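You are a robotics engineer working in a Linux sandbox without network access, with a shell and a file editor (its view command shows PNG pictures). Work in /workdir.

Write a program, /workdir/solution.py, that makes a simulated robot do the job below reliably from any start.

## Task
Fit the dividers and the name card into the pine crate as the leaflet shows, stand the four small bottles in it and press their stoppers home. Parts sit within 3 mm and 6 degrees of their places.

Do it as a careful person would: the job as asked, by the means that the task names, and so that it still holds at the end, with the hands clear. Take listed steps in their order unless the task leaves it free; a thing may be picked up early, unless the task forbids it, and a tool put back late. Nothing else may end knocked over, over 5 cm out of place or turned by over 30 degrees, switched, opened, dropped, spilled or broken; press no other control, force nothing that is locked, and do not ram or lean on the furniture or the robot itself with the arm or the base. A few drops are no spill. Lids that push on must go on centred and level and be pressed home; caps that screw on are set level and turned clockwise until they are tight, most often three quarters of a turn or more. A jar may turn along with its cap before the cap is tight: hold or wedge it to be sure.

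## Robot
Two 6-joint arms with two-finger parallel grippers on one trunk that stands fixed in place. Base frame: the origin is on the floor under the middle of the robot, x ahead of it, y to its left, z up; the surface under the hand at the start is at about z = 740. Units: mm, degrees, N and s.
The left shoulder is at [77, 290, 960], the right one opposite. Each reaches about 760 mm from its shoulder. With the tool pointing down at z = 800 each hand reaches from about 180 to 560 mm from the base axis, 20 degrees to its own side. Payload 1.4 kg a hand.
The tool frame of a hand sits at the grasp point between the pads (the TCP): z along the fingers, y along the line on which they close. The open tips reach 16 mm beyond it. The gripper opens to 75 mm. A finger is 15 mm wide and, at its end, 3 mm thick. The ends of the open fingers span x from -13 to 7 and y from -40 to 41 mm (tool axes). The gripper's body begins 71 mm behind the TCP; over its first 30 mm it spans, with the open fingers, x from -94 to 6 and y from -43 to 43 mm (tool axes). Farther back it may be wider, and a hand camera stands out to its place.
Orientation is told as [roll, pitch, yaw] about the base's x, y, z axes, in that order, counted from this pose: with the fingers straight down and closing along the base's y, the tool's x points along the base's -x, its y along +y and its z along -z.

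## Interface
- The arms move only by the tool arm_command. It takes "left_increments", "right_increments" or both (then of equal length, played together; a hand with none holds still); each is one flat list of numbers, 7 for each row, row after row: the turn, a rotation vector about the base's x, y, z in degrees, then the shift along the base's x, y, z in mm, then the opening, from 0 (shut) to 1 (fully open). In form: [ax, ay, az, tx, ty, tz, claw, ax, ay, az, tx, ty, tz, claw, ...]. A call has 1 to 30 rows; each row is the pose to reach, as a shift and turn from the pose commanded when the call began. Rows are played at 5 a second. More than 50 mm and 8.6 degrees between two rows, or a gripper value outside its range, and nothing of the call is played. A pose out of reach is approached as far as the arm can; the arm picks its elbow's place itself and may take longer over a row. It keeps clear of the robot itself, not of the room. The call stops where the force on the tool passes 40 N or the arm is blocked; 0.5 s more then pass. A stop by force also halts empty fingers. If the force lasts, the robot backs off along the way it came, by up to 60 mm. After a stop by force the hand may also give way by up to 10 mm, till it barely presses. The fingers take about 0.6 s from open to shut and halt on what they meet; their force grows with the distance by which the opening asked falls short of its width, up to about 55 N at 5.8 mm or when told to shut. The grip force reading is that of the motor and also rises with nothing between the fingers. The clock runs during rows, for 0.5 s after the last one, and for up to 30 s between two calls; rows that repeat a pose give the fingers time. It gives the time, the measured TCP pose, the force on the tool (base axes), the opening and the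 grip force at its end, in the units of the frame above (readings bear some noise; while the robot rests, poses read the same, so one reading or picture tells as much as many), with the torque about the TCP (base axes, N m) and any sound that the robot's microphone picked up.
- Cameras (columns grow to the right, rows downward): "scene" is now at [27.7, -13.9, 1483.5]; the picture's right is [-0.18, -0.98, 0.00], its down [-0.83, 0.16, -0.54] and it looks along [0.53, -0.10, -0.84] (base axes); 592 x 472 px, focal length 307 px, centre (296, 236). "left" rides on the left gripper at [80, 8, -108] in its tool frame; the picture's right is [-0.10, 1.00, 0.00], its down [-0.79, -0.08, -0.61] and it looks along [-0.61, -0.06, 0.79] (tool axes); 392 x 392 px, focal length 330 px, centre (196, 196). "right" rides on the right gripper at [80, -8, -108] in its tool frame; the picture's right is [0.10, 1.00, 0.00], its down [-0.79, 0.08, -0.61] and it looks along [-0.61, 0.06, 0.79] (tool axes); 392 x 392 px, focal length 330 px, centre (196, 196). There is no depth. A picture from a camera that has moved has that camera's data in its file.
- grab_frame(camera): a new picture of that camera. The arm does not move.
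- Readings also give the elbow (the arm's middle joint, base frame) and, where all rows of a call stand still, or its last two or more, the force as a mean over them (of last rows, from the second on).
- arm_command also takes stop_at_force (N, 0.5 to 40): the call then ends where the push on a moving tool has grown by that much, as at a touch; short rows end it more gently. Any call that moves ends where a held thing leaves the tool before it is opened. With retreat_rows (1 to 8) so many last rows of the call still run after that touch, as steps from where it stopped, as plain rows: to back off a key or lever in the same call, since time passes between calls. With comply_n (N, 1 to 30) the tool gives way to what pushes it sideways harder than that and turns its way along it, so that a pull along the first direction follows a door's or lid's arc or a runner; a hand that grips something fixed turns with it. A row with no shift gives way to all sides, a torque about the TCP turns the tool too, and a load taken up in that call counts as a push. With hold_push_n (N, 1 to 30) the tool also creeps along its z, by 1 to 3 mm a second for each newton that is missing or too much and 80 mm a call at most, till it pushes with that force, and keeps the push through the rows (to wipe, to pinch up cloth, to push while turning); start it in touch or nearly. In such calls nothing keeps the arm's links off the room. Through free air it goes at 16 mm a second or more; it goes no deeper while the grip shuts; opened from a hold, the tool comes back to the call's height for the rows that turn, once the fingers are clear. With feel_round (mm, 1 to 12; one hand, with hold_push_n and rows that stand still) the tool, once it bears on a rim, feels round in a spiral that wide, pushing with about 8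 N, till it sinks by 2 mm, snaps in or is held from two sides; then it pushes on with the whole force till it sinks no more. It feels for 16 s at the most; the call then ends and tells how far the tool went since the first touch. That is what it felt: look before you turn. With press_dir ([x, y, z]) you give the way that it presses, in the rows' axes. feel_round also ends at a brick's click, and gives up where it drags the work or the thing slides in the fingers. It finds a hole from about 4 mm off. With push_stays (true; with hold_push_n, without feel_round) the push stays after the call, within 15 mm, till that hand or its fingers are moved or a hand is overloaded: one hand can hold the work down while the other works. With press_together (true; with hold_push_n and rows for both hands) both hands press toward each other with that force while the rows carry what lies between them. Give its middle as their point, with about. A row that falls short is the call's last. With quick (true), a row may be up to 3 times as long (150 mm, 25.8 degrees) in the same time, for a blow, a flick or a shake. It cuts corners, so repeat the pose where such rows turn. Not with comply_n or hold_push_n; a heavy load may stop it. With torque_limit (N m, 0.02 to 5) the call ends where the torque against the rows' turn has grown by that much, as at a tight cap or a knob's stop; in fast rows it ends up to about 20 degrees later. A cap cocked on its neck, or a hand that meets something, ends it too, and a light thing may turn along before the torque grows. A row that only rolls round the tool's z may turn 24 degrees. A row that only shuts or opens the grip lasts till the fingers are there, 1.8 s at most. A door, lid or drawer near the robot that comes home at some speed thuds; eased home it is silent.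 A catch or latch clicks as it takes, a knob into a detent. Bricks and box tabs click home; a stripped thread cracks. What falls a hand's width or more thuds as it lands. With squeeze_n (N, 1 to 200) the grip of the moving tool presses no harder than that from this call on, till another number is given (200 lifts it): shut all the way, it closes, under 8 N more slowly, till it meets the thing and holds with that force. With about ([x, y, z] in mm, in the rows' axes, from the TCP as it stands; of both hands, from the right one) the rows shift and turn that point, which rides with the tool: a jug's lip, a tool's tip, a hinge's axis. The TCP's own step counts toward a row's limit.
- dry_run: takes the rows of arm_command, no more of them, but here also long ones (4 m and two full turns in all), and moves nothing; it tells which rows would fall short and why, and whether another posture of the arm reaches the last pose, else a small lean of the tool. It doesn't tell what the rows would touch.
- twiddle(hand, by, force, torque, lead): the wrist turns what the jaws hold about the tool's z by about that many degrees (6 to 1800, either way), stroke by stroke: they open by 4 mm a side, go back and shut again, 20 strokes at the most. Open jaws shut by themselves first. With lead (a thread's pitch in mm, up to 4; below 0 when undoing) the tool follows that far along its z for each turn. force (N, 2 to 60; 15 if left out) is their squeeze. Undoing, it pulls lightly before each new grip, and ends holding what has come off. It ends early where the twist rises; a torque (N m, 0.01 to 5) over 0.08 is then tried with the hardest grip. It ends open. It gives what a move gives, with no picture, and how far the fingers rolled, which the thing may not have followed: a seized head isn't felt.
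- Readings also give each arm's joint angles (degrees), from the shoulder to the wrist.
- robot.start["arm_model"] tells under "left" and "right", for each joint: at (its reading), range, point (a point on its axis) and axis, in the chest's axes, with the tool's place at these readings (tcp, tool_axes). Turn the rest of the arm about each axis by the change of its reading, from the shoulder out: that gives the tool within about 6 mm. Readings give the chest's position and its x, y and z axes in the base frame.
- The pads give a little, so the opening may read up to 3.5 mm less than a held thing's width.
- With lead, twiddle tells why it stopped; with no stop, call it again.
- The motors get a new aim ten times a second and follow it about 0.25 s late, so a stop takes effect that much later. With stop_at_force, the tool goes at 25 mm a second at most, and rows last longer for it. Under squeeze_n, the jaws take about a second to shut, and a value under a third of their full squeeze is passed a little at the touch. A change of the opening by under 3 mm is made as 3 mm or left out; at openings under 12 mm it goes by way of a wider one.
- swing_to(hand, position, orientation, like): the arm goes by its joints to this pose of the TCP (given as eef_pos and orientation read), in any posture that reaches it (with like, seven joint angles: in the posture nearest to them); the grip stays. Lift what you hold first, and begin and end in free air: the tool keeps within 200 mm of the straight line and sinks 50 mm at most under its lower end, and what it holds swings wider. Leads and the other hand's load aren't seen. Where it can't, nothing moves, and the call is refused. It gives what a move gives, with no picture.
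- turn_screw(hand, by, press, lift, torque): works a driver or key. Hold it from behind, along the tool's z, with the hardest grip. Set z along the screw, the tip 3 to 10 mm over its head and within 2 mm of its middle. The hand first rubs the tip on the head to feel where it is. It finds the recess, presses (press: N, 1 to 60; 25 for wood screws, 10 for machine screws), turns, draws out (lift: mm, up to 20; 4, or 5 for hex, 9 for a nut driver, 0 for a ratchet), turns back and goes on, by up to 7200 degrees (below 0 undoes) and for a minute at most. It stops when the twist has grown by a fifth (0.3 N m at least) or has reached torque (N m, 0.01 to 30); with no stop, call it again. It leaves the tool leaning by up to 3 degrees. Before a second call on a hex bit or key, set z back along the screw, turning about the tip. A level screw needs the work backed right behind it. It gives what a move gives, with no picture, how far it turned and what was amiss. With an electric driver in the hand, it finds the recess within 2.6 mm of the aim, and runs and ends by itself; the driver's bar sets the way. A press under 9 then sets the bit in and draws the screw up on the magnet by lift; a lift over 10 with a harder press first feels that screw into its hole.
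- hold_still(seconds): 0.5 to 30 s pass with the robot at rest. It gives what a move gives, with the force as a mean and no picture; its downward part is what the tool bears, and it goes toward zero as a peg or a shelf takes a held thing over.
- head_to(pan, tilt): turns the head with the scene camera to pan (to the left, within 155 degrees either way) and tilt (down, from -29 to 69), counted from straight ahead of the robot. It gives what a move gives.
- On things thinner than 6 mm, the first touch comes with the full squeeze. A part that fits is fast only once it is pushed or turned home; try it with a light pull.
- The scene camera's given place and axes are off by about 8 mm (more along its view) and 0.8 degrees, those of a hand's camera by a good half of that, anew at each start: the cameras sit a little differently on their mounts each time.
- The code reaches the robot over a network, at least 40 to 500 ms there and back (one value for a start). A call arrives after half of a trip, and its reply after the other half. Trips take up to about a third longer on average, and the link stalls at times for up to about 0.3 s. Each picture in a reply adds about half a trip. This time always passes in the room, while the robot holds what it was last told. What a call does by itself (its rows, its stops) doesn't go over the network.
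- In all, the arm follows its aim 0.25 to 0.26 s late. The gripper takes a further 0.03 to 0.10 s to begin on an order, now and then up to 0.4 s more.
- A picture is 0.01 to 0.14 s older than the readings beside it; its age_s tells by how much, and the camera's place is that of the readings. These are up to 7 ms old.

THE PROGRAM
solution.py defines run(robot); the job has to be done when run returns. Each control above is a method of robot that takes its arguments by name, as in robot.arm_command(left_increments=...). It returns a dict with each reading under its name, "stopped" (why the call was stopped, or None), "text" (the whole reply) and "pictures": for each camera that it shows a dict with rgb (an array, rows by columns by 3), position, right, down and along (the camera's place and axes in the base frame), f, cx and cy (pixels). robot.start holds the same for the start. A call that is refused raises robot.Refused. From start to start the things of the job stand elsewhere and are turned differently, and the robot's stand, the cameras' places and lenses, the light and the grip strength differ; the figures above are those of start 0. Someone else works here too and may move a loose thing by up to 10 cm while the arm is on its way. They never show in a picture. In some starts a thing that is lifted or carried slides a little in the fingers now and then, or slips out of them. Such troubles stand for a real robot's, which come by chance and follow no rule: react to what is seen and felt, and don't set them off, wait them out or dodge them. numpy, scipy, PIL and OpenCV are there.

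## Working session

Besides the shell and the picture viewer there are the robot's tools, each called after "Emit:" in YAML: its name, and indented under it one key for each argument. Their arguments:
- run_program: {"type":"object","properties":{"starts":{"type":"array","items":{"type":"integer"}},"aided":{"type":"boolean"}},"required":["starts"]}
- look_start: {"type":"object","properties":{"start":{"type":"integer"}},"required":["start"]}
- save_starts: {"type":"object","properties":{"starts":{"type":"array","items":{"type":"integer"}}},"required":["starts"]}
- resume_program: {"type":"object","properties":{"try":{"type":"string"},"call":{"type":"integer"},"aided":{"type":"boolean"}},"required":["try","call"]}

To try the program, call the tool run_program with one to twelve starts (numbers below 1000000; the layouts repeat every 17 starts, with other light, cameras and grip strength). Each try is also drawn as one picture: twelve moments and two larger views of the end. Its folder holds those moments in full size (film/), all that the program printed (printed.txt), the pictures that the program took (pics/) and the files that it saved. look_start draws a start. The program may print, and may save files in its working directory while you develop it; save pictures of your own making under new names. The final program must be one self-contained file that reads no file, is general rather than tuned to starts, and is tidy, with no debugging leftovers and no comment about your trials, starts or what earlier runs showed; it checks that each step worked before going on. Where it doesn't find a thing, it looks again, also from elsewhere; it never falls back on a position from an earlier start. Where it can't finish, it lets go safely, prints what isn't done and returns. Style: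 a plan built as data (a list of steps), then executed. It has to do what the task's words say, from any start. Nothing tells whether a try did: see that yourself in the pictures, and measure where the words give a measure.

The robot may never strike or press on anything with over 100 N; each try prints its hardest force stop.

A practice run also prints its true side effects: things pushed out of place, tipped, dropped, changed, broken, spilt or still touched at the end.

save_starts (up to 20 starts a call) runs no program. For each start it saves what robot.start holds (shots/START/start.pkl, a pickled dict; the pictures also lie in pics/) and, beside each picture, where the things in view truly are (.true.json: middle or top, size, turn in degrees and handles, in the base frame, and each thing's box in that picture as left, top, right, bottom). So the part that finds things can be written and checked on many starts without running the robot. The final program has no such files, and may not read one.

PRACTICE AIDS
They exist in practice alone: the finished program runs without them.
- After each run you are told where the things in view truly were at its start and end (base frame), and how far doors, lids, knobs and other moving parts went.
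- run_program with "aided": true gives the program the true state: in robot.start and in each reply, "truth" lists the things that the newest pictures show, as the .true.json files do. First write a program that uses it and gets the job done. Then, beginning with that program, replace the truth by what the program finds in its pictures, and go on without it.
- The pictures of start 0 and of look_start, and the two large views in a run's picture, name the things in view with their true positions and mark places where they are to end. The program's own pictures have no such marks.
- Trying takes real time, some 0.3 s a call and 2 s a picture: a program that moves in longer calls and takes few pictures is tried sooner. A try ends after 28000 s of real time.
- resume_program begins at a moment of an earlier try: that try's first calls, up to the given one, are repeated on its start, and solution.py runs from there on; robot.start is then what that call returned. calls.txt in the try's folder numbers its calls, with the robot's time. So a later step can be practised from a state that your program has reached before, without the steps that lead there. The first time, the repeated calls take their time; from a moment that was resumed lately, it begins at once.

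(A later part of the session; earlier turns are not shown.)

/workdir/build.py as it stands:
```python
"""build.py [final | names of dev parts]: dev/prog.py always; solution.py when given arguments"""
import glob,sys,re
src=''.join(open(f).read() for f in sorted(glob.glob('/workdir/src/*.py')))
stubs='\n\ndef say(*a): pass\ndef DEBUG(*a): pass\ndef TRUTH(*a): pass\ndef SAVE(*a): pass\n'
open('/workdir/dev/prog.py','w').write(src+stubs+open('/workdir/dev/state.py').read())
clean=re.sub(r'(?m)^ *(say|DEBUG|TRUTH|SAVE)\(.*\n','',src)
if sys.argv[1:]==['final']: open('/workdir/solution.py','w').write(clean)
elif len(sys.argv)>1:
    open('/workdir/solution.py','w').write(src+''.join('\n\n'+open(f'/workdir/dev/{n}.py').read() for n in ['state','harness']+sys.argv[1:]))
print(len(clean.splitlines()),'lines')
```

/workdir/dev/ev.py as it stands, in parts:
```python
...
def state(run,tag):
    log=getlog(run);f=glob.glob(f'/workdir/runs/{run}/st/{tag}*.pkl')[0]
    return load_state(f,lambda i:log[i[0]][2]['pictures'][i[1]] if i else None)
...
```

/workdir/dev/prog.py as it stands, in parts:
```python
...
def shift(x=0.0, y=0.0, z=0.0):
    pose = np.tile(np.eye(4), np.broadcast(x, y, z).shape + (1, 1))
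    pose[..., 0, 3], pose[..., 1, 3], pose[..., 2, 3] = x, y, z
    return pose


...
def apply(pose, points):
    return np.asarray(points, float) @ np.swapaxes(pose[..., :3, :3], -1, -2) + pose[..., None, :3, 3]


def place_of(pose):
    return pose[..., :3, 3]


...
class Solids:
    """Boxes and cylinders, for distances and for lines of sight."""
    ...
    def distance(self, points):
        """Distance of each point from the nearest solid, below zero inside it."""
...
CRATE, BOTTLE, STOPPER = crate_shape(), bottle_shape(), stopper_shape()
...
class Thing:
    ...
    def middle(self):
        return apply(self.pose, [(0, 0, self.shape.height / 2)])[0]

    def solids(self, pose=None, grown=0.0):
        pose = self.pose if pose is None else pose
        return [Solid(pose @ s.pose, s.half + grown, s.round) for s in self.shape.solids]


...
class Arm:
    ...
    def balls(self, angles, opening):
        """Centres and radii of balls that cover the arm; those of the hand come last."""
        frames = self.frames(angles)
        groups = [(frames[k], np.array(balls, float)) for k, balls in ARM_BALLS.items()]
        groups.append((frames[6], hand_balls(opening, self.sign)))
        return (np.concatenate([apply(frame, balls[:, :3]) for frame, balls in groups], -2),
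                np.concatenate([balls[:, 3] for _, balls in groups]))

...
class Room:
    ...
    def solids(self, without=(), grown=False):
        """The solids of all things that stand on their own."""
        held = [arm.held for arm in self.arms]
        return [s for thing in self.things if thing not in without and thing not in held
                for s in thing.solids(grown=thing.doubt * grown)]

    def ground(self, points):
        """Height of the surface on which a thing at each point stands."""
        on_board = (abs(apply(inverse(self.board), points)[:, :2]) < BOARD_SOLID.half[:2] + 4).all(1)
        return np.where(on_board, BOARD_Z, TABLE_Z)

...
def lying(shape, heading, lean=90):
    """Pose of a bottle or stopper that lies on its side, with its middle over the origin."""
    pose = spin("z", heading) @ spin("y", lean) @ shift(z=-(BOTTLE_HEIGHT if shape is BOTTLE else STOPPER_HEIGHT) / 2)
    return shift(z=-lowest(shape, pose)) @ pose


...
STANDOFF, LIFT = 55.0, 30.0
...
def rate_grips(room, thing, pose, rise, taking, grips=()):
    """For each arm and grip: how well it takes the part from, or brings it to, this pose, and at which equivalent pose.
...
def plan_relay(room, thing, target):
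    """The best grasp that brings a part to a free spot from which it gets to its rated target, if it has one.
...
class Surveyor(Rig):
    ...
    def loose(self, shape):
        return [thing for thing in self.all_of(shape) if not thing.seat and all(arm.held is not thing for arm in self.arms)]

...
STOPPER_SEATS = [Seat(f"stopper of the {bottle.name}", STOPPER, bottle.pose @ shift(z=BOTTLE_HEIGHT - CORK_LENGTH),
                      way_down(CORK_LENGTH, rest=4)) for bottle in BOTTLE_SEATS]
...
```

```bash
cd /workdir && cat src/c_arm.py src/e1_room.py && cat dev/t59.py
```

```text
# -------------------------------------------------------------------------------- arms

LINKS = [(shift(), "z"), (shift(20), "y"), (shift(z=264), "y"), (shift(245, 0, 60), "y"), (shift(74), "z"), (shift(), "x")]
FLANGE = shift(166.3, 0, -44) @ spin("y", 90)
LIMITS = np.array([[-120, -80, -70, -87, -85, -116], [120, 115, 83, 87, 85, 116]], float)
STRETCHED = -58.0  # the elbow angle beyond which too little reach is left for corrections
LEVERS = np.array([8.0, 8.0, 6.0, 4.0, 3.0, 2.0])  # mm that the hand sweeps per degree of each joint
STIFFNESS = np.radians([80.0, 80.0, 80.0, 10.0, 10.0, 10.0])  # N m per degree
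FINGERS_DOWN = spin("y", 180)
WIDEST = 75.0
ARM_BALLS = {1: [(0, 0, 0, 43)] + [(0, 0, z, 52) for z in (90, 180, 264)],
             2: [(x, 0, 58, 46) for x in (30, 85, 140, 195, 245)],
             3: [(37, 0, 0, 38), (74, 0, 0, 38), (74, 0, 35, 36), (74, 0, 62, 36)]}
FOREARM, HAND = 4, 13  # where their balls begin in the list of an arm's balls


def joint_frames(base, angles):
    """The frames of the six joints and of the tool; angles may hold many postures."""
    frames = [base]
    for k, (link, axis) in enumerate(LINKS):
        frames.append(frames[-1] @ link @ spin(axis, angles[..., k]))
    return frames[1:] + [frames[-1] @ FLANGE]


def joint_angles(base, tool):
    """The elbow-up posture for a tool pose; NaN where it is out of reach."""
    wrist = inverse(base) @ tool @ inverse(FLANGE)
    pan = np.degrees(np.arctan2(wrist[..., 1, 3], wrist[..., 0, 3]))
    wrist = spin("z", -pan) @ wrist
    pitch = np.arctan2(-wrist[..., 2, 0], wrist[..., 0, 0])
    swing = np.arcsin(np.clip(wrist[..., 1, 0], -1, 1))
    roll = np.arctan2(-wrist[..., 1, 2], wrist[..., 1, 1])
    out, up = wrist[..., 0, 3] - 20 - 74 * np.cos(pitch), wrist[..., 2, 3] + 74 * np.sin(pitch)
    upper, fore = 264.0, np.hypot(245, 60)
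    with np.errstate(invalid="ignore"):
        bend = np.arccos((out ** 2 + up ** 2 - upper ** 2 - fore ** 2) / (2 * upper * fore))
    shoulder = np.arctan2(out, up) - np.arctan2(fore * np.sin(bend), upper + fore * np.cos(bend))
    elbow = bend - np.arctan2(245, 60)
    return np.degrees(np.stack([np.radians(pan), shoulder, elbow, pitch - shoulder - elbow, swing, roll], -1))


def weight_torques(frames, loads):
    """Torques (N m) that weights put on the joints. A load is (frame, point, newtons)."""
    torques = np.zeros(frames[0].shape[:-2] + (6,))
    for index, point, weight in loads:
        centre = apply(frames[index], [point])[..., 0, :]
        for k, (_, name) in enumerate(LINKS[:index + 1]):
            arm, axis = centre - place_of(frames[k]), frames[k][..., :3, "xyz".index(name)]
            torques[..., k] += weight * (arm[..., 0] * axis[..., 1] - arm[..., 1] * axis[..., 0]) / 1000
    return torques


def hand_balls(opening, camera_side):
    """Balls that cover the gripper and its camera, in the tool frame."""
    balls = [(x, y, -85, 23) for x in (-78, -56, -32, -10) for y in (-28, 0, 28)]
    balls += [(-44, 0, -115, 35), (-44, 0, -145, 35), (88, 8 * camera_side, -116, 31)]
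    balls += [(x, 4 * camera_side, -128, 16) for x in (0, 28, 56)]
    for z, back, thickness, count in ((13.2, -7, 3, 3), (6, -14, 4.5, 3), (-3, -22, 6, 3), (-14, -32, 9, 3),
                                      (-26, -43, 14, 3), (-40, -57, 20, 3), (-55, -80, 28, 4)):
        radius = max(thickness / 2 + 1, 3)
        balls += [(x, side * (opening + thickness) / 2, z, radius)
                  for x in np.linspace(back + radius, 7 - radius, count) for side in (1, -1)]
    return np.array(balls, float)


class Arm:
    """One arm: its readings, and a model of how the true hand differs from them."""

    OWN_WEIGHT = [(1, (0, 0, 132), 13.0), (2, (122, 0, 30), 10.0), (3, (60, 0, 0), 8.0), (5, (70, 0, -8), 7.5)]
    # joint offsets, sag per N m, error of the base, error of the tool
    USUAL = np.r_[np.zeros(6), 0, 0.04, 0.03, 0.3, 0.1, 0, 0, -0.7, 0, 0, 0, 0, 0, 0, 0, 0, 0, -1.5]
    SPREAD = np.r_[0.6, 1.5, 1.5, 2.2, 2.0, 2.5, 1e-3, 0.05, 0.12, 0.4, 0.3, 1e-3,
                   0.6, 0.7, 1.0, 14, 10, 10, 0.2, 0.2, 0.2, 1, 1, 2]

    def __init__(self, side, start):
        self.side, self.sign = side, 1 if side == "left" else -1
        self.base = shift(60, 300 * self.sign, 960)
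        self.read(start)
        self.aim, self.goal = self.reading, self.angles
        self.astray = False  # a call was cut short, so the aim is only roughly known
        self.claw, self.squeeze = min(1.0, self.opening / WIDEST), None
        self.mount = self.rated_mount = inverse(self.reading) @ camera_pose(start["pictures"][side])
        self.errors = self.USUAL.copy()
        self.doubt = 22.0
        self.sightings = []
        self.nudge = np.eye(4)  # what the model still misses here, as last measured
        self.claim = []  # postures that the other arm has to leave free
        self.tint = None  # that of the board in its camera
        self.held = self.grip = None  # grip: the held thing's pose in the tool frame
        self.weight = 0.0
        self.trim = np.zeros(3)  # how far beyond its goal the tool has to be sent here

    def read(self, reply):
        roll, pitch, yaw = reply[self.side + "_orientation"]
        self.reading = shift(*reply[self.side + "_eef_pos"]) @ spin("z", yaw) @ spin("y", pitch) @ spin("x", roll) @ FINGERS_DOWN
        self.angles = joint_angles(self.base, self.reading)
        self.opening = reply[self.side + "_gripper_width"]

    def _play(self, angles, errors):
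        return errors[:6] + errors[6:12] * weight_torques(joint_frames(self.base, angles), self.OWN_WEIGHT)

    def frames(self, angles, errors=None):
        """The true frames of the joints and the tool at these joint readings."""
        errors = self.errors if errors is None else errors
        frames = joint_frames(self.nudge @ self.base @ motion(errors[12:18]), angles + self._play(angles, errors))
        return frames[:6] + [frames[6] @ motion(errors[18:])]

    def tool(self, angles=None):
        return self.frames(self.angles if angles is None else angles)[6]

    def solve(self, tool):
        """The joint readings at which the tool truly has this pose."""
        true = joint_angles(self.nudge @ self.base @ motion(self.errors[12:18]), tool @ inverse(motion(self.errors[18:])))
        return true - self._play(true - self._play(true, self.errors), self.errors)

    def balls(self, angles, opening):
        """Centres and radii of balls that cover the arm; those of the hand come last."""
        frames = self.frames(angles)
        groups = [(frames[k], np.array(balls, float)) for k, balls in ARM_BALLS.items()]
        groups.append((frames[6], hand_balls(opening, self.sign)))
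        return (np.concatenate([apply(frame, balls[:, :3]) for frame, balls in groups], -2),
                np.concatenate([balls[:, 3] for _, balls in groups]))

    def space(self):
        """The balls of the arm as it stands and in the postures that it has claimed."""
        centres, radii = self.balls(np.array([self.angles, *self.claim]), self.opening)
        return centres.reshape(-1, 3), np.tile(radii, len(centres))

    def calibrate(self):
        """Fit the error model to the camera poses that were measured on the crate."""
        angles, cameras, weights = map(np.array, zip(*self.sightings))

        def misfit(scaled):
            tools = self.frames(angles, self.USUAL + scaled * self.SPREAD)[6]
            off = difference(cameras @ inverse(self.mount), tools)
            return np.r_[np.einsum("nij,nj->ni", weights, off).ravel(), scaled]

        scaled = least_squares(misfit, (self.errors - self.USUAL) / self.SPREAD, loss="soft_l1", f_scale=2.5, ftol=1e-4).x
        self.errors = self.USUAL + scaled * self.SPREAD
        self.doubt = max(2.0, 14.0 - 3 * len(angles))


def joint_room(angles):
    """Degrees left to the nearest joint limit; below zero where the posture is out of reach."""
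    return np.nan_to_num(np.minimum(angles - LIMITS[0], LIMITS[1] - angles).min(-1), nan=-90.0)


def within_reach(arm, tools):
    """The tool poses, each turned outward as far as it takes to keep the elbow bent.

    The turn suits a plate in its rack: it is about the plate's foot, and mostly about the upright.
    """
    result = np.array(tools).reshape(-1, 4, 4)
    axes = unit(np.cross(result[:, :3, 2], (place_of(result) - place_of(arm.base)) * (1, 1, 0)) * (1, 1, 2.5))
    steps = np.array([about(place - 60 * UP, np.r_[0.5 * axis, 0, 0, 0]) for place, axis in zip(place_of(result), axes)])
    for _ in range(30):
        short = ~(arm.solve(result)[:, 2] > STRETCHED + 2)
        if not short.any():
            break
        result[short] = steps[short] @ result[short]
    return result.reshape(np.shape(tools))


def sweep(a, b):
    return norm((a - b) * LEVERS)


# -------------------------------------------------------------------- room and routing

RACKS = [("long divider", LONG_DIVIDER, (-20, 230)), ("short divider", SHORT_DIVIDER, (70, 230)), ("name card", CARD, (-100, 230))]
STOPPER_BLOCK = box(-108, -11, -384, -300, 0, 18)
TRUNK = [box(-250, 120, -150, 150, 300, 1600), box(-250, 168, -435, 435, 300, 855)]  # the head's post, the arms' platform


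class Room:
    """What stands where, and how the arms get round it."""

    def __init__(self, arms):
        self.arms = arms
        self.board = shift(480, 80, BOARD_Z)
        self.things = []
        self.random = np.random.default_rng(0)

    def other(self, arm):
        return next(a for a in self.arms if a is not arm)

    def fixtures(self):
        """The table, the board with its racks and block, the leaflet behind it, and the trunk."""
        on_board = [BOARD_SOLID, STOPPER_BLOCK, box(215, 600, -300, 170, -20, 270), box(330, 600, -1500, 1500, -20, 1000),
                    box(-215, 600, -1500, 1500, -200, TABLE_Z - BOARD_Z)]
        for _, shape, (x, y) in RACKS:
            half = shape.solids[0].half + 4
            on_board.append(box(x - half[0], x + half[0], y - half[1], y + half[1], 0, 14))
        return [Solid(self.board @ s.pose, s.half, s.round) for s in on_board] + TRUNK

    def solids(self, without=(), grown=False):
        """The solids of all things that stand on their own."""
        held = [arm.held for arm in self.arms]
        return [s for thing in self.things if thing not in without and thing not in held
                for s in thing.solids(grown=thing.doubt * grown)]

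    def ground(self, points):
        """Height of the surface on which a thing at each point stands."""
        on_board = (abs(apply(inverse(self.board), points)[:, :2]) < BOARD_SOLID.half[:2] + 4).all(1)
        return np.where(on_board, BOARD_Z, TABLE_Z)

    def clearance(self, arm, angles, opening=None, without=(), load=None, alone=False):
        """For each posture, how far the arm and its load (shape, pose in the tool frame) keep from everything."""
        angles = np.atleast_2d(angles)
        result = np.full(len(angles), -100.0)
        possible = np.flatnonzero(joint_room(angles) >= 0)
        solids = Solids(self.fixtures() + self.solids(without, grown=True))
        for chunk in np.array_split(possible, len(possible) // 64 + 1) if len(possible) else []:
            centres, radii = arm.balls(angles[chunk], arm.opening if opening is None else opening)
            if load:
                shape, grip = load
                centres = np.concatenate([centres, apply(arm.tool(angles[chunk]) @ grip, shape.balls[:, :3])], 1)
                radii = np.r_[radii, shape.balls[:, 3]]
            gaps = (solids.distance(centres[:, FOREARM:]) - radii[FOREARM:]).min(1)
            own = norm(centres[:, HAND:, None] - centres[:, None, :FOREARM + 4]) - radii[HAND:, None] - radii[:FOREARM + 4]
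            gaps[own.min((1, 2)) < 8] = -50
            result[chunk] = gaps if alone else np.minimum(gaps, self.spacing(arm, centres, radii))
        return result

    def spacing(self, arm, centres, radii):
        """For each set of balls, the gap to the other arm beyond what the robot itself insists on."""
        other_centres, other_radii = self.other(arm).space()
        big = other_radii > 10
        return (norm(centres[:, :, None] - other_centres[big]) - radii[:, None] - other_radii[big]).min((1, 2)) - 30

    def route(self, arm, goal):
        """Postures that lead the arm, with what it holds, to the goal; None if there is no way."""
        load = arm.held and (arm.held.shape, arm.grip)
        ends = np.clip(np.array([arm.angles, goal]), *LIMITS)
        end_gaps = self.clearance(arm, ends, load=load)
        upright = bool(load) and arm.held.shape is BOTTLE
        leans = [lean_of(tool @ arm.grip) for tool in arm.tool(ends)] if upright else [180]

        def height(angles):
            centres, radii = arm.balls(angles, arm.opening)
            return (centres[..., 2] - radii).min(-1)

        def allowed(angles, margin, level):
            away = sweep(angles[:, None], ends)
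            needed = np.minimum(margin + arm.doubt, (end_gaps - 1 + 0.15 * away).min(1))
            good = self.clearance(arm, angles, load=load) >= needed
            good &= height(angles) >= np.minimum(level, (height(ends) - 2 + 0.3 * away).min(1))
            if upright:
                good &= (arm.tool(angles) @ arm.grip)[:, 2, 2] >= np.cos(np.radians(max(leans) + 12)) - (max(leans) > 80)
            return good

        aloft = 0 if load else BOARD_Z + BOTTLE_HEIGHT + 20  # an empty hand stays above whatever may have been moved
        for margin, level, count in ((40, aloft, 150), (22, aloft, 300), (22, 0, 300), (12, 0, 600), *[(6, 0, 150), (6, 0, 900)] * 3):
            stops = self._stops(arm, ends, count, upright)
            nodes = np.r_[ends, stops[allowed(stops, margin, level)]]
            path = shortest_path(nodes, lambda angles: allowed(angles, margin, level).all())
            if path is not None:
                return path
        return None

    def _stops(self, arm, ends, count, upright):
        """Random postures through which a route may lead."""
        random, tools = self.random, arm.tool(ends)
        share = random.uniform(-0.2, 1.2, count).clip(0, 1)
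        middle = ends[0] + share[:, None] * (ends[1] - ends[0])
        nearest = tools[(share > 0.5).astype(int)]
        strays = random.normal(0, 1, (count, 3)) + UP * random.uniform(0, 1.2, (count, 1))
        places = place_of(arm.tool(middle)) + strays * random.uniform(10, 110 + count / 10, (count, 1))
        poses = spin("z", middle[:, 0] - ends[(share > 0.5).astype(int), 0] + random.normal(0, 20, count)) @ nearest
        poses = poses @ spin("y", random.normal(0, 4 if upright else 20, count))
        poses[:, :3, 3] = places
        backs = [tool @ shift(z=-d) for tool in tools for d in (30, 70, 120)]
        ups = [shift(z=d) @ tool for tool in tools for d in (30, 70, 120, 200)]
        stops = arm.solve(np.r_[poses, backs, ups])
        if not upright:
            stops = np.r_[stops, middle[::3] + random.normal(0, 16, middle[::3].shape)]
        return stops[joint_room(stops) > 1]

    def viewpoints(self, arm, target, distances, without=(), count=5000):
        """Free postures from which the arm's camera faces the target's points, and the share of them that it sees."""
        random, middle = self.random, target.mean(0)
        bearing = np.degrees(np.arctan2(*(middle - place_of(arm.base))[1::-1]))
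        tools = (spin("z", bearing + random.uniform(-100, 100, count)) @ spin("y", random.uniform(-50, 30, count))
                 @ spin("x", random.normal(0, 12, count)) @ FINGERS_DOWN)
        ray = unit(np.c_[random.uniform(-0.1, 0.1, count), random.uniform(-0.35, -0.05, count), np.ones(count)])
        aimed = apply(arm.mount, ray * random.uniform(*distances, (count, 1)))
        tools[:, :3, 3] = middle - np.einsum("nij,nj->ni", tools[:, :3, :3], aimed)
        angles = arm.solve(tools)
        angles = angles[joint_room(angles) > 4][:400]
        angles = angles[self.clearance(arm, angles, WIDEST) > 22 + arm.doubt]
        other = self.other(arm)
        balls, solids = other.balls(other.angles, other.opening), Solids(self.solids(without))
        return angles, np.array([(in_frame(camera, target) & in_sight(place_of(camera), target, solids, balls)).mean()
                                 for camera in arm.tool(angles) @ arm.mount])


def in_frame(camera, points):
    """Which points a hand's camera has in its picture, beside or between its open fingers."""
    x, y, depth = apply(inverse(camera), points).T
    return (abs(x) < 0.56 * depth) & (y > -0.56 * depth) & (y < np.where(abs(x) > 0.17 * depth, -0.12, 0.36) * depth)


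def along_path(a, b, pitch):
    count = int(sweep(a, b) / pitch) + 1
    return a + (b - a) * (np.arange(1, count + 1) / count)[:, None]


def shortest_path(nodes, allowed):
    """A short way from node 0 to node 1. Legs are checked only when a way would use them; the more fail, the shorter they get."""
    lengths = sweep(nodes[:, None], nodes)
    checked, blocked = np.zeros((2, *lengths.shape), bool)
    for failures in range(150):
        costs = ~blocked * (60 + lengths * (1 + lengths * failures ** 2 / 60000))
        previous = dijkstra(costs, indices=0, return_predecessors=True)[1]
        if previous[1] < 0:
            return None
        way = [1]
        while way[0] != 0:
            way.insert(0, previous[way[0]])
        for a, b in zip(way, way[1:]):
            if not checked[a, b]:
                checked[a, b] = checked[b, a] = True
                samples = along_path(nodes[a], nodes[b], 14)
                if not (allowed(samples[2::5] if len(samples) > 5 else samples) and allowed(samples)):
                    blocked[a, b] = blocked[b, a] = True
                    break
        else:
            return nodes[way]
    return None
"""coverage of lying bottles"""
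from ev import *
import prog
prog.say=prog.SAVE=prog.DEBUG=prog.TRUTH=lambda *a:None
job=state('022_start130','287_step')[0];room=job.room
b=job.loose(BOTTLE)[0];seat=BOTTLE_SEATS[3]
rng=np.random.default_rng(int(sys.argv[1]));res=[]
def hop(pose,depth=0):
    b.pose=pose;target=rate_grips(room,b,job.place(seat),89,False)
    g=plan_relay(room,b,target)
    if not np.isfinite(g.score): return 'X'
    s=f'{g.arm.side[0]}{round(g.score)}'
    if lean_of(g.place)<30: return s
    return s+'>'+(hop(at_rest(room,BOTTLE,g.place),depth+1) if depth<2 else 'X')
cases=[(576,-37,72)]*(sys.argv[1]=='0')
while len(cases)<int(sys.argv[2]):
    c=(rng.uniform(290,600),rng.uniform(-330,80),rng.uniform(0,360))
    pose=shift(c[0],c[1],room.ground(np.array([[c[0],c[1],0.]]))[0])@lying(BOTTLE,c[2])
    blk=Solid(room.board@STOPPER_BLOCK.pose,STOPPER_BLOCK.half,False)
    if (Solids(room.solids([b])+[blk]).distance(apply(pose,BOTTLE.balls[:,:3]))-BOTTLE.balls[:,3]).min()>3: cases.append(c)
for c in cases:
    t=time.time();pose=shift(c[0],c[1],room.ground(np.array([[c[0],c[1],0.]]))[0])@lying(BOTTLE,c[2])
    r=hop(pose);res.append(not r.endswith('X'));print(np.round(c).astype(int).tolist(),r,round(time.time()-t),end=' | ',flush=True)
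print('\ncovered',np.mean(res))
```

```bash
cd /workdir/dev && cat src/e2_finding.py 2>/dev/null; sed -n 1,183p ../src/e2_finding.py; cat > t61.py <<'E'
"""coverage of lying stoppers behind the crate"""
from ev import *
import prog
prog.say=prog.SAVE=prog.DEBUG=prog.TRUTH=lambda *a:None
job=state('024_start128',sys.argv[3])[0];room=job.room
s=max(job.loose(STOPPER),key=lambda t:t.middle[0]);seat=STOPPER_SEATS[3]
rng=np.random.default_rng(int(sys.argv[1]));res=[];cases=[]
c0=place_of(job.crate.pose)
while len(cases)<int(sys.argv[2]):
    c=(c0[0]+rng.uniform(70,150),c0[1]+rng.uniform(-130,100),rng.uniform(0,360))
    pose=shift(c[0],c[1],room.ground(np.array([[c[0],c[1],0.]]))[0])@lying(STOPPER,c[2])
    if (Solids(room.solids([s])).distance(apply(pose,STOPPER.balls[:,:3]))-STOPPER.balls[:,3]).min()>5: cases.append((c,pose))
for c,pose in cases:
    s.pose=pose;src=rate_grips(room,s,pose,LIFT,True)[0].max()
    g=plan_relay(room,s,None) if np.isfinite(src) else None
    ok=g is not None and np.isfinite(g.score);res.append(ok)
    print(np.round(np.array(c)-(*c0[:2],0)).astype(int).tolist(),np.round(src),g and np.round(g.score),end=' | ',flush=True)
print('\ncovered',np.mean(res))
E
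ls ../runs/024_start128/st | grep step | head -30 | tr '\n' ' '; (OMP_NUM_THREADS=1 python3 t61.py 1 40 157_step > /tmp/a1.txt &  OMP_NUM_THREADS=1 python3 t61.py 1 40 593_step > /tmp/a2.txt; wait); cat /tmp/a1.txt /tmp/a2.txt; nproc
```

```text
# ---------------------------------------------------------------------- finding things

Find = namedtuple("Find", "pose score")
WORK_AREA = (-215, 215, -720, 480)  # in the board's frame
# Samples of a bottle's picture: height on its axis, offset across it, and the weights of pink and of pale glass
STENCIL = np.array([(z, side * r, 1 / 24, 0) for z, r in zip(range(94, 137, 6), (16, 16, 16, 14, 12, 10, 7, 5)) for side in (-1, 0, 1)]
                   + [(z, side * r, -1 / 20, 0) for z, r in ((95, 30), (110, 29), (125, 27), (140, 24), (170, 5)) for side in (-1, 1)]
                   + [(z, side * 9, 0, 1 / 20) for z in (172, 178, 184, 190) for side in (-1, 1)]
                   + [(z, side * 10, 1 / 80, 0) for z in (10, 30, 50, 70) for side in (-1, 1)])
STOPPER_SKIN = np.array([(r * np.cos(a), r * np.sin(a), z)
                         for r, z in ((4, 0), (8.9, 5), (8.9, 11), (12, 19), (14.4, 25), (10, 31), (5, 31))
                         for a in np.radians(np.arange(0, 360, 36))])


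def ramp(value, low, high):
    return np.clip((value - low) / (high - low), 0, 1)


def find_board(view):
    """The board's pose, roughly: the green rectangle on the table."""
    x, y = np.meshgrid(np.arange(100, 900, 4.0), np.arange(-800, 800, 4.0))
    pixels = view.project(np.dstack([x, y, np.full(x.shape, BOARD_Z)]))
    redness, seen = view.lookup(view.tints[..., 0], pixels), view.lookup(view.free, pixels) > 0
    green = seen & (redness < np.percentile(redness[seen], [6, 50]) @ (0.6, 0.4))
    green = cv2.morphologyEx(green.astype(np.uint8), cv2.MORPH_OPEN, np.ones((3, 3)))
    _, patch, stats, _ = cv2.connectedComponentsWithStats(green)
    green = (green > 0) & (stats[patch, 4] > 0.15 * stats[1:, 4].max(initial=0))
    if green.sum() < 4000:
        raise Trouble("the work board is not in view")
    (x, y), (width, height), angle = cv2.minAreaRect(np.c_[x[green], y[green]].astype(np.float32))
    return shift(x, y, BOARD_Z) @ spin("z", (angle + 90 * (width > height) + 90) % 180 - 90)


def anchor(view):
    """Fit the board and the crate on it to a picture from the head: the board's pose and the camera's error."""
    rough = find_board(view)

    def poses(x):
        return view.pose @ motion(x[:6]), moved(rough, [0, 0, x[6], x[7], x[8], 0])

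    terms = [Term(view, BOARD, poses, []), Term(view, CRATE, poses, [])]
    spread = np.array([0.6, 0.6, 0.6, 5, 5, 9, 2, 30, 30])
    starts = [slide(terms[1], spread, 20) + 9 * depth * np.eye(9)[5] for depth in (-1.5, 0, 1.5)]
    best = max([fit(terms, spread, 18)] + [fit(terms, spread, 7, start) for start in starts], key=lambda f: sum(f.count))
    if min(best.support) < 0.65:
        raise Trouble("the crate was not found on the board")
    return poses(best.x)[1], motion(best.x[:6])


def board_tint(views, room):
    """The tint of the board in these pictures; other colours are told from it."""
    points = apply(room.board, [(x, y, 1) for x in range(-140, 141, 20) for y in range(-280, 381, 20)])
    solids = Solids(room.solids(grown=True))
    return np.median(np.concatenate([v.lookup(v.tints, v.project(points[v.shows(points, solids)])) for v in views]), 0)


def places(room, pitch, near=None, within=0.0):
    """A grid of points on the table and the board."""
    x, y = np.meshgrid(np.arange(*WORK_AREA[:2], pitch), np.arange(*WORK_AREA[2:], pitch))
    points = apply(room.board, np.c_[x.ravel(), y.ravel(), np.zeros(x.size)])
    if near is not None:
        points = points[norm(points[:, :2] - near[:2]) < within]
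    points[:, 2] = room.ground(points)
    return points


def peaks(points, scores, apart, count):
    """Indices of the best scores, no two of them closer than apart."""
    scores, found = scores.copy(), []
    while len(found) < count and scores.max(initial=0) > 0:
        found.append(np.argmax(scores))
        scores[norm(points - points[found[-1]]) < apart] = 0
    return found


def lying(shape, heading, lean=90):
    """Pose of a bottle or stopper that lies on its side, with its middle over the origin."""
    pose = spin("z", heading) @ spin("y", lean) @ shift(z=-(BOTTLE_HEIGHT if shape is BOTTLE else STOPPER_HEIGHT) / 2)
    return shift(z=-lowest(shape, pose)) @ pose


def lowest(shape, pose):
    """Height of the lowest point of a part that is made of cylinders."""
    return min((pose @ s.pose)[2, 3] - s.half[2] * abs(pose[2, 2]) - s.half[0] * norm(pose[2, :2]) for s in shape.solids)


# A stopper stands on either end, or lies on the edges of cap and cork, or on the side of its cap
STOPPER_RESTS = ([np.eye(4), shift(z=STOPPER_HEIGHT) @ spin("x", 180)]
                 + [lying(STOPPER, heading, lean) for lean in (73, 93) for heading in range(0, 360, 30)])


def find_bottles(view, tint, room, known, near=None, within=0.0):
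    """Bottles in the picture other than the known things, by the pink of their filling."""
    tints, eye = view.tints - tint, place_of(view.pose)
    classes = np.dstack([ramp(tints @ (1, 1, 0), 0.54, 0.72), ramp(norm(tints[..., :2] - (0.18, 0.07)), 0.13, 0.06)])
    solids = [s for thing in known for s in thing.solids()]
    classes[view.cover([s for thing in known if thing.shape in (BOTTLE, CARD) for s in thing.solids(grown=2)])] = 0
    classes[view.free == 0] = 0

    def scores(poses):
        axis = poses[:, None, :3, 2]
        spine = place_of(poses)[:, None] + STENCIL[:, :1] * axis
        pixels = view.project(spine + STENCIL[:, 1:2] * unit(np.cross(axis, spine - eye)))
        return (view.lookup(classes, pixels) * STENCIL[:, 2:]).sum((1, 2)) / 1.4

    standing = shift(*places(room, 3.0, near, within).T)
    fallen = shift(*places(room, 7.0, near, within + 40).T)
    fallen = fallen[view.lookup(classes[..., 0], view.project(place_of(fallen) + 25 * UP)) > 0.1]
    groups = [standing, np.concatenate([fallen @ lying(BOTTLE, heading) for heading in range(0, 360, 10)])]
    groups = [poses[view.lookup(classes[..., 0], view.project(apply(poses, [(0, 0, 112)])[:, 0])) > 0.3] for poses in groups]
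    finds = []
    while len(finds) < 4:
        tried = []
        for poses, on_side in zip(groups, (False, True)):
            spines = apply(poses, [(0, 0, 30), (0, 0, 110)])
            free = Solids(solids).distance(spines).min(1, initial=1e3) > 18
            for k in peaks(spines.reshape(-1, 6), scores(poses) * free - 0.25, 14, 4):
                pose, result = refine(view, BOTTLE, poses[k], [0.3, 0.3, 0.3 + 6 * on_side, 6, 6, 2], 6, solids)
                score = (scores(pose[None])[0] + result.support[0]) / 2 * min(1, result.count[0] / 40)
                tried.append(Find(pose, score - (0.02 if view.arm else 0.12) * on_side))
        best = max(tried, key=lambda find: find.score, default=None)
        if best is None or best.score < 0.48:
            break
        finds.append(best)
        bottle = Thing("bottle", BOTTLE, best.pose)
        solids = solids + bottle.solids()
        classes[view.cover(bottle.solids(grown=1))] = 0
    return finds


def find_stoppers(view, tint, room, known, near=None, within=0.0):
    """Stoppers in the picture other than the known things, by the dark rims of their caps."""
    solids, eye = [s for thing in known for s in thing.solids()], place_of(view.pose)
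    block = Solid(room.board @ STOPPER_BLOCK.pose, STOPPER_BLOCK.half - (8, 8, 0), False)  # its holes look like caps
    points = places(room, 3.0, near, within) + 20 * UP
    points = points[view.lookup(view.free, view.project(points)) > 0]
    points = points[Solids(solids + [block]).distance(points - 6 * UP) > 9]
    tints = view.tints - tint
    darkest = cv2.erode(tints[..., 2], np.ones((3, 3))) if view.arm else tints[..., 2]
    grey = ramp(norm(tints[..., :2] - (0.33, 0.17)), 0.22, 0.12)
    points = points[view.lookup(cv2.dilate(grey, np.ones((25, 25))), view.project(points)) > 0.5]
    ray = unit(points - eye)
    across = unit(np.cross(ray, UP))
    spokes = sum(f(np.radians(np.arange(0, 360, 30)))[:, None] * axis[:, None]
                 for f, axis in ((np.cos, across), (np.sin, np.cross(ray, across))))
    *inner, outer = (view.project(points[:, None] + radius * spokes) for radius in (6, 9, 11.5, 14, 21))
    depth = view.lookup(darkest, outer) - np.min([view.lookup(darkest, pixels) for pixels in inner], 0)
    contrast = ramp(depth + norm(view.lookup(tints, outer)[..., :2] - (0.33, 0.17)), 0.06, 0.3)
    scores = (contrast * np.maximum(view.lookup(grey, inner[0]), view.lookup(grey, inner[2]))).mean(1)
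    finds = []
    for k in peaks(points, scores - 0.45, 10, 8 if view.arm else 30):
        tried = []
        for rest in STOPPER_RESTS[:None if view.arm else 1]:
            cap = apply(rest, [(0, 0, 25)])[0]
            pose = shift(*(points[k] + ray[k] * (cap[2] - 20) / ray[k, 2] - cap)) @ rest
            tried.append(weigh_stopper(view, tint, pose, 7, solids))
            if tried[0].score > 0.75:
                break
        pose, score = max(tried, key=lambda find: find.score)
        if not view.arm:
            pose = shift(*ray[k] * (room.ground(place_of(pose)[None])[0] - pose[2, 3]) / ray[k, 2]) @ pose
            middle = view.lookup(tints, view.project(apply(pose, [(0, 0, 26)])))[0]
            score = (score + scores[k]) / 2 * ramp(middle[2], 0.3, -0.2) * ramp(norm(middle[:2] - (0.33, 0.17)), 0.5, 0.15)
        finds.append(Find(pose, score))
    kept = []
    for find in sorted(finds, key=lambda find: -find.score):
        if find.score > 0.55 and Solids(solids + [block]).distance(apply(find.pose, [(0, 0, 22)])) > 10:
            kept.append(find)
            solids = solids + Thing("stopper", STOPPER, find.pose).solids()
    return kept


def weigh_stopper(view, tint, pose, reach, screens):
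    """Fit a stopper near this pose. It scores by its outline, less where cap and cork have the wrong colours."""
    on_side = 45 < lean_of(pose) < 135
    pose, result = refine(view, STOPPER, pose, [0.3 + 3 * on_side] * 2 + [0.3 + 20 * on_side, 6, 6, 2.5], reach, screens)
    points = apply(pose, STOPPER_SKIN)
    seen = view.shows(points, Solids(screens + Thing("stopper", STOPPER, pose).solids()))
    corky = ramp(view.lookup(view.tints, view.project(points))[:, 1] - tint[1], 0.06, -0.08)
    wrong = abs(corky - (STOPPER_SKIN[:, 2] < CORK_LENGTH))[seen]
    return Find(pose, result.support[0] * min(1, result.count[0] / 30) - bool(view.arm) * wrong.sum() / max(len(wrong), 1))
133_step.pkl 151_step.pkl 157_step.pkl 200_step.pkl 268_step.pkl 345_step.pkl 456_step.pkl 487_step.pkl 497_step.pkl 535_step.pkl 544_step.pkl 578_step.pkl 586_step.pkl 593_step.pkl 650_step.pkl 659_step.pkl 665_step.pkl [111, 89, 52] -inf None | [146, -58, 152] 12.0 17.0 | [136, -36, 198] 11.0 16.0 | [96, 51, 109] -1.0 4.0 | [106, -99, 145] 12.0 17.0 | [86, -70, 270] -inf None | [92, -18, 353] -inf None | [147, 37, 195] -inf None | [92, -93, 349] -inf None | [111, -103, 224] 16.0 21.0 | [132, 11, 330] -inf None | [117, -70, 302] -inf None | [111, -12, 271] -inf None | [133, -86, 289] 13.0 18.0 | [85, -111, 308] 10.0 15.0 | [139, 72, 170] -inf None | [92, -128, 232] -inf None | [128, 62, 101] 14.0 20.0 | [87, 17, 290] -inf None | [147, -95, 174] -inf None | [142, -33, 212] 14.0 20.0 | [136, 74, 238] 13.0 17.0 | [90, 47, 76] -inf None | [137, -116, 297] 13.0 18.0 | [125, -89, 143] 12.0 17.0 | [128, 20, 155] 14.0 12.0 | [139, 15, 292] 14.0 20.0 | [97, -5, 71] -inf None | [150, -74, 92] -inf None | [126, -100, 135] 13.0 17.0 | [104, 23, 164] -inf None | [117, 63, 262] 8.0 10.0 | [99, -27, 132] -inf None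 | [95, -58, 208] -inf None | [148, 48, 285] 6.0 11.0 | [131, 7, 330] -inf None | [125, -15, 28] 6.0 11.0 | [109, -81, 48] 7.0 12.0 | [110, 51, 106] -inf None | [132, -9, 54] 5.0 9.0 | 
covered 0.5
2Traceback (most recent call last):
  File "/workdir/dev/t61.py", line 6, in <module>
    s=max(job.loose(STOPPER),key=lambda t:t.middle[0]);seat=STOPPER_SEATS[3]
ValueError: max() iterable argument is empty
```

```bash
cd /workdir && cp -r src dev/src_025 && : > dev/resume.txt && python3 build.py x_try && cat dev/harness.py | head -80
```

```text
2165 lines
# ---- development harness
import time as _time, traceback as _tb, json as _json
np.set_printoptions(precision=2,suppress=True,linewidth=200,legacy='1.25')
class Tap:
    def __init__(s,robot):
        s.robot=robot;s.start=robot.start;s.Refused=robot.Refused;s.log=[];s.file=open('log.pkl','wb');s.note('start',{},robot.start);s.truth=robot.start.get('truth');s.t=0;s.base=0;s.known={}
    def note(s,name,k,o):
        for c,q in (o.get('pictures') or {}).items(): q['ref']=(len(s.log),c)
        _pickle.dump((name,k,o),s.file);s.file.flush();s.log.append((name,))
    def __getattr__(s,name):
        def call(**k):
            o=getattr(s.robot,name)(**k);s.note(name,k,o)
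            if name=='grab_frame':
                if s.log[-2][0]!='grab_frame' or not s.truth: s.truth=[]
                s.truth=s.truth+[t for t in o.get('truth') or [] if t not in s.truth]
            s.t=o.get('time_s',s.t)
            if o.get('stopped'): say('STOPPED',o['stopped'])
            if o.get('heard'): say('HEARD',o['heard'])
            return o
        return call
TAP=None
def call_no(): return len(TAP.log)-1+TAP.base
def say(*a):
    with open('say.txt','a') as f: print(f'[{call_no()} {TAP.t:.0f}s]' if TAP else '',*a,file=f)
def _pic(p): return p['ref']
def SAVE(tag,*o):
    _os.makedirs('st',exist_ok=True);save_state(f'st/{call_no():03d}_{tag}.pkl',list(o),_pic)
def DEBUG(views,items):
    ims=[]
    for v in views[-3:]:
        im=cv2.resize(np.clip(v.rgb-12,0,255).astype(np.uint8),None,fx=2,fy=2,interpolation=cv2.INTER_CUBIC)
        for shape,(camera,pose),screens,view in items:
            if view is not v: continue
            T=inverse(camera)@pose;o=shape.outline(place_of(inverse(T)))
            S=Solids(screens+[Solid(pose@s.pose,s.half,s.round) for s in shape.opaque])
            keep=v.shows(apply(pose,o.points+.3*unit(o.outward)),S,camera)
            for u in v.pixels(apply(T,o.points[keep]))*2: cv2.circle(im,(int(u[0]*8-4),int(u[1]*8-4)),6,(255,255,0) if shape is CRATE else (0,255,255),-1,cv2.LINE_AA,3)
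        ims.append(im if im.shape[0]==784 else cv2.getRectSubPix(im,(784,784),(560,400)))
    _os.makedirs('dbg',exist_ok=True);cv2.imwrite(f'dbg/{call_no():03d}.jpg',np.hstack(ims)[...,::-1],[1,88])
def TRUTH(job,*things):
    for t in things: _truth(job,t)
def _truth(job,thing):
    T=[t for t in TAP.truth or [] if 'centre' in t]
    for t in T:
        if t['name']=='pine bottle crate': TAP.known['crate']=t
    key={'bottle':'wine bottle'}.get(thing.name,thing.name);c=TAP.known.get('crate')
    T=[t for t in T if key in t['name'] and 'block' not in t['name'] and 'rack' not in t['name']]
    if not T or not c: return
    top=max(s.pose[2,3]+s.half[2] for s in thing.shape.solids)
    mine=thing.middle-place_of(job.crate.pose)
    o=np.array(c['centre'])+(5,0,-35)
    t=min(T,key=lambda t:norm(t['centre']-o-mine))
    if norm(t['centre']-o-mine)<150: say('  truth',thing.name,t['centre']-o,'tilt',t['tilt'],'yaw',t['yaw'],'| err',(mine-t['centre']+o).round(1),'lean %.1f yaw %.1f'%(lean_of(thing.pose),float(turn_of(inverse(job.crate.pose)@thing.pose)[2])),'| crate',c['centre'],c['yaw'],c['tilt'])
def harness(body):
    def run(robot):
        global TAP
        TAP=Tap(robot);t=_time.time()
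        try: body(TAP)
        except Exception: print(_tb.format_exc()[-700:]);say(_tb.format_exc())
        print('calls',len(TAP.log),'sim',TAP.t,'real %.0f cpu %.0f'%(_time.time()-t,_time.process_time()))
    return run
def resumed(robot):
    if robot.start.get('time_s',0)<=0.5 and 'pictures' in robot.start and len(robot.start['pictures'])==3: return None
    path=open('/workdir/dev/resume.txt').read().strip()
    job=load_state(path,lambda i:None)[0];job.robot=robot;TAP.base=int(_os.path.basename(path).split('_')[0]);return job
```

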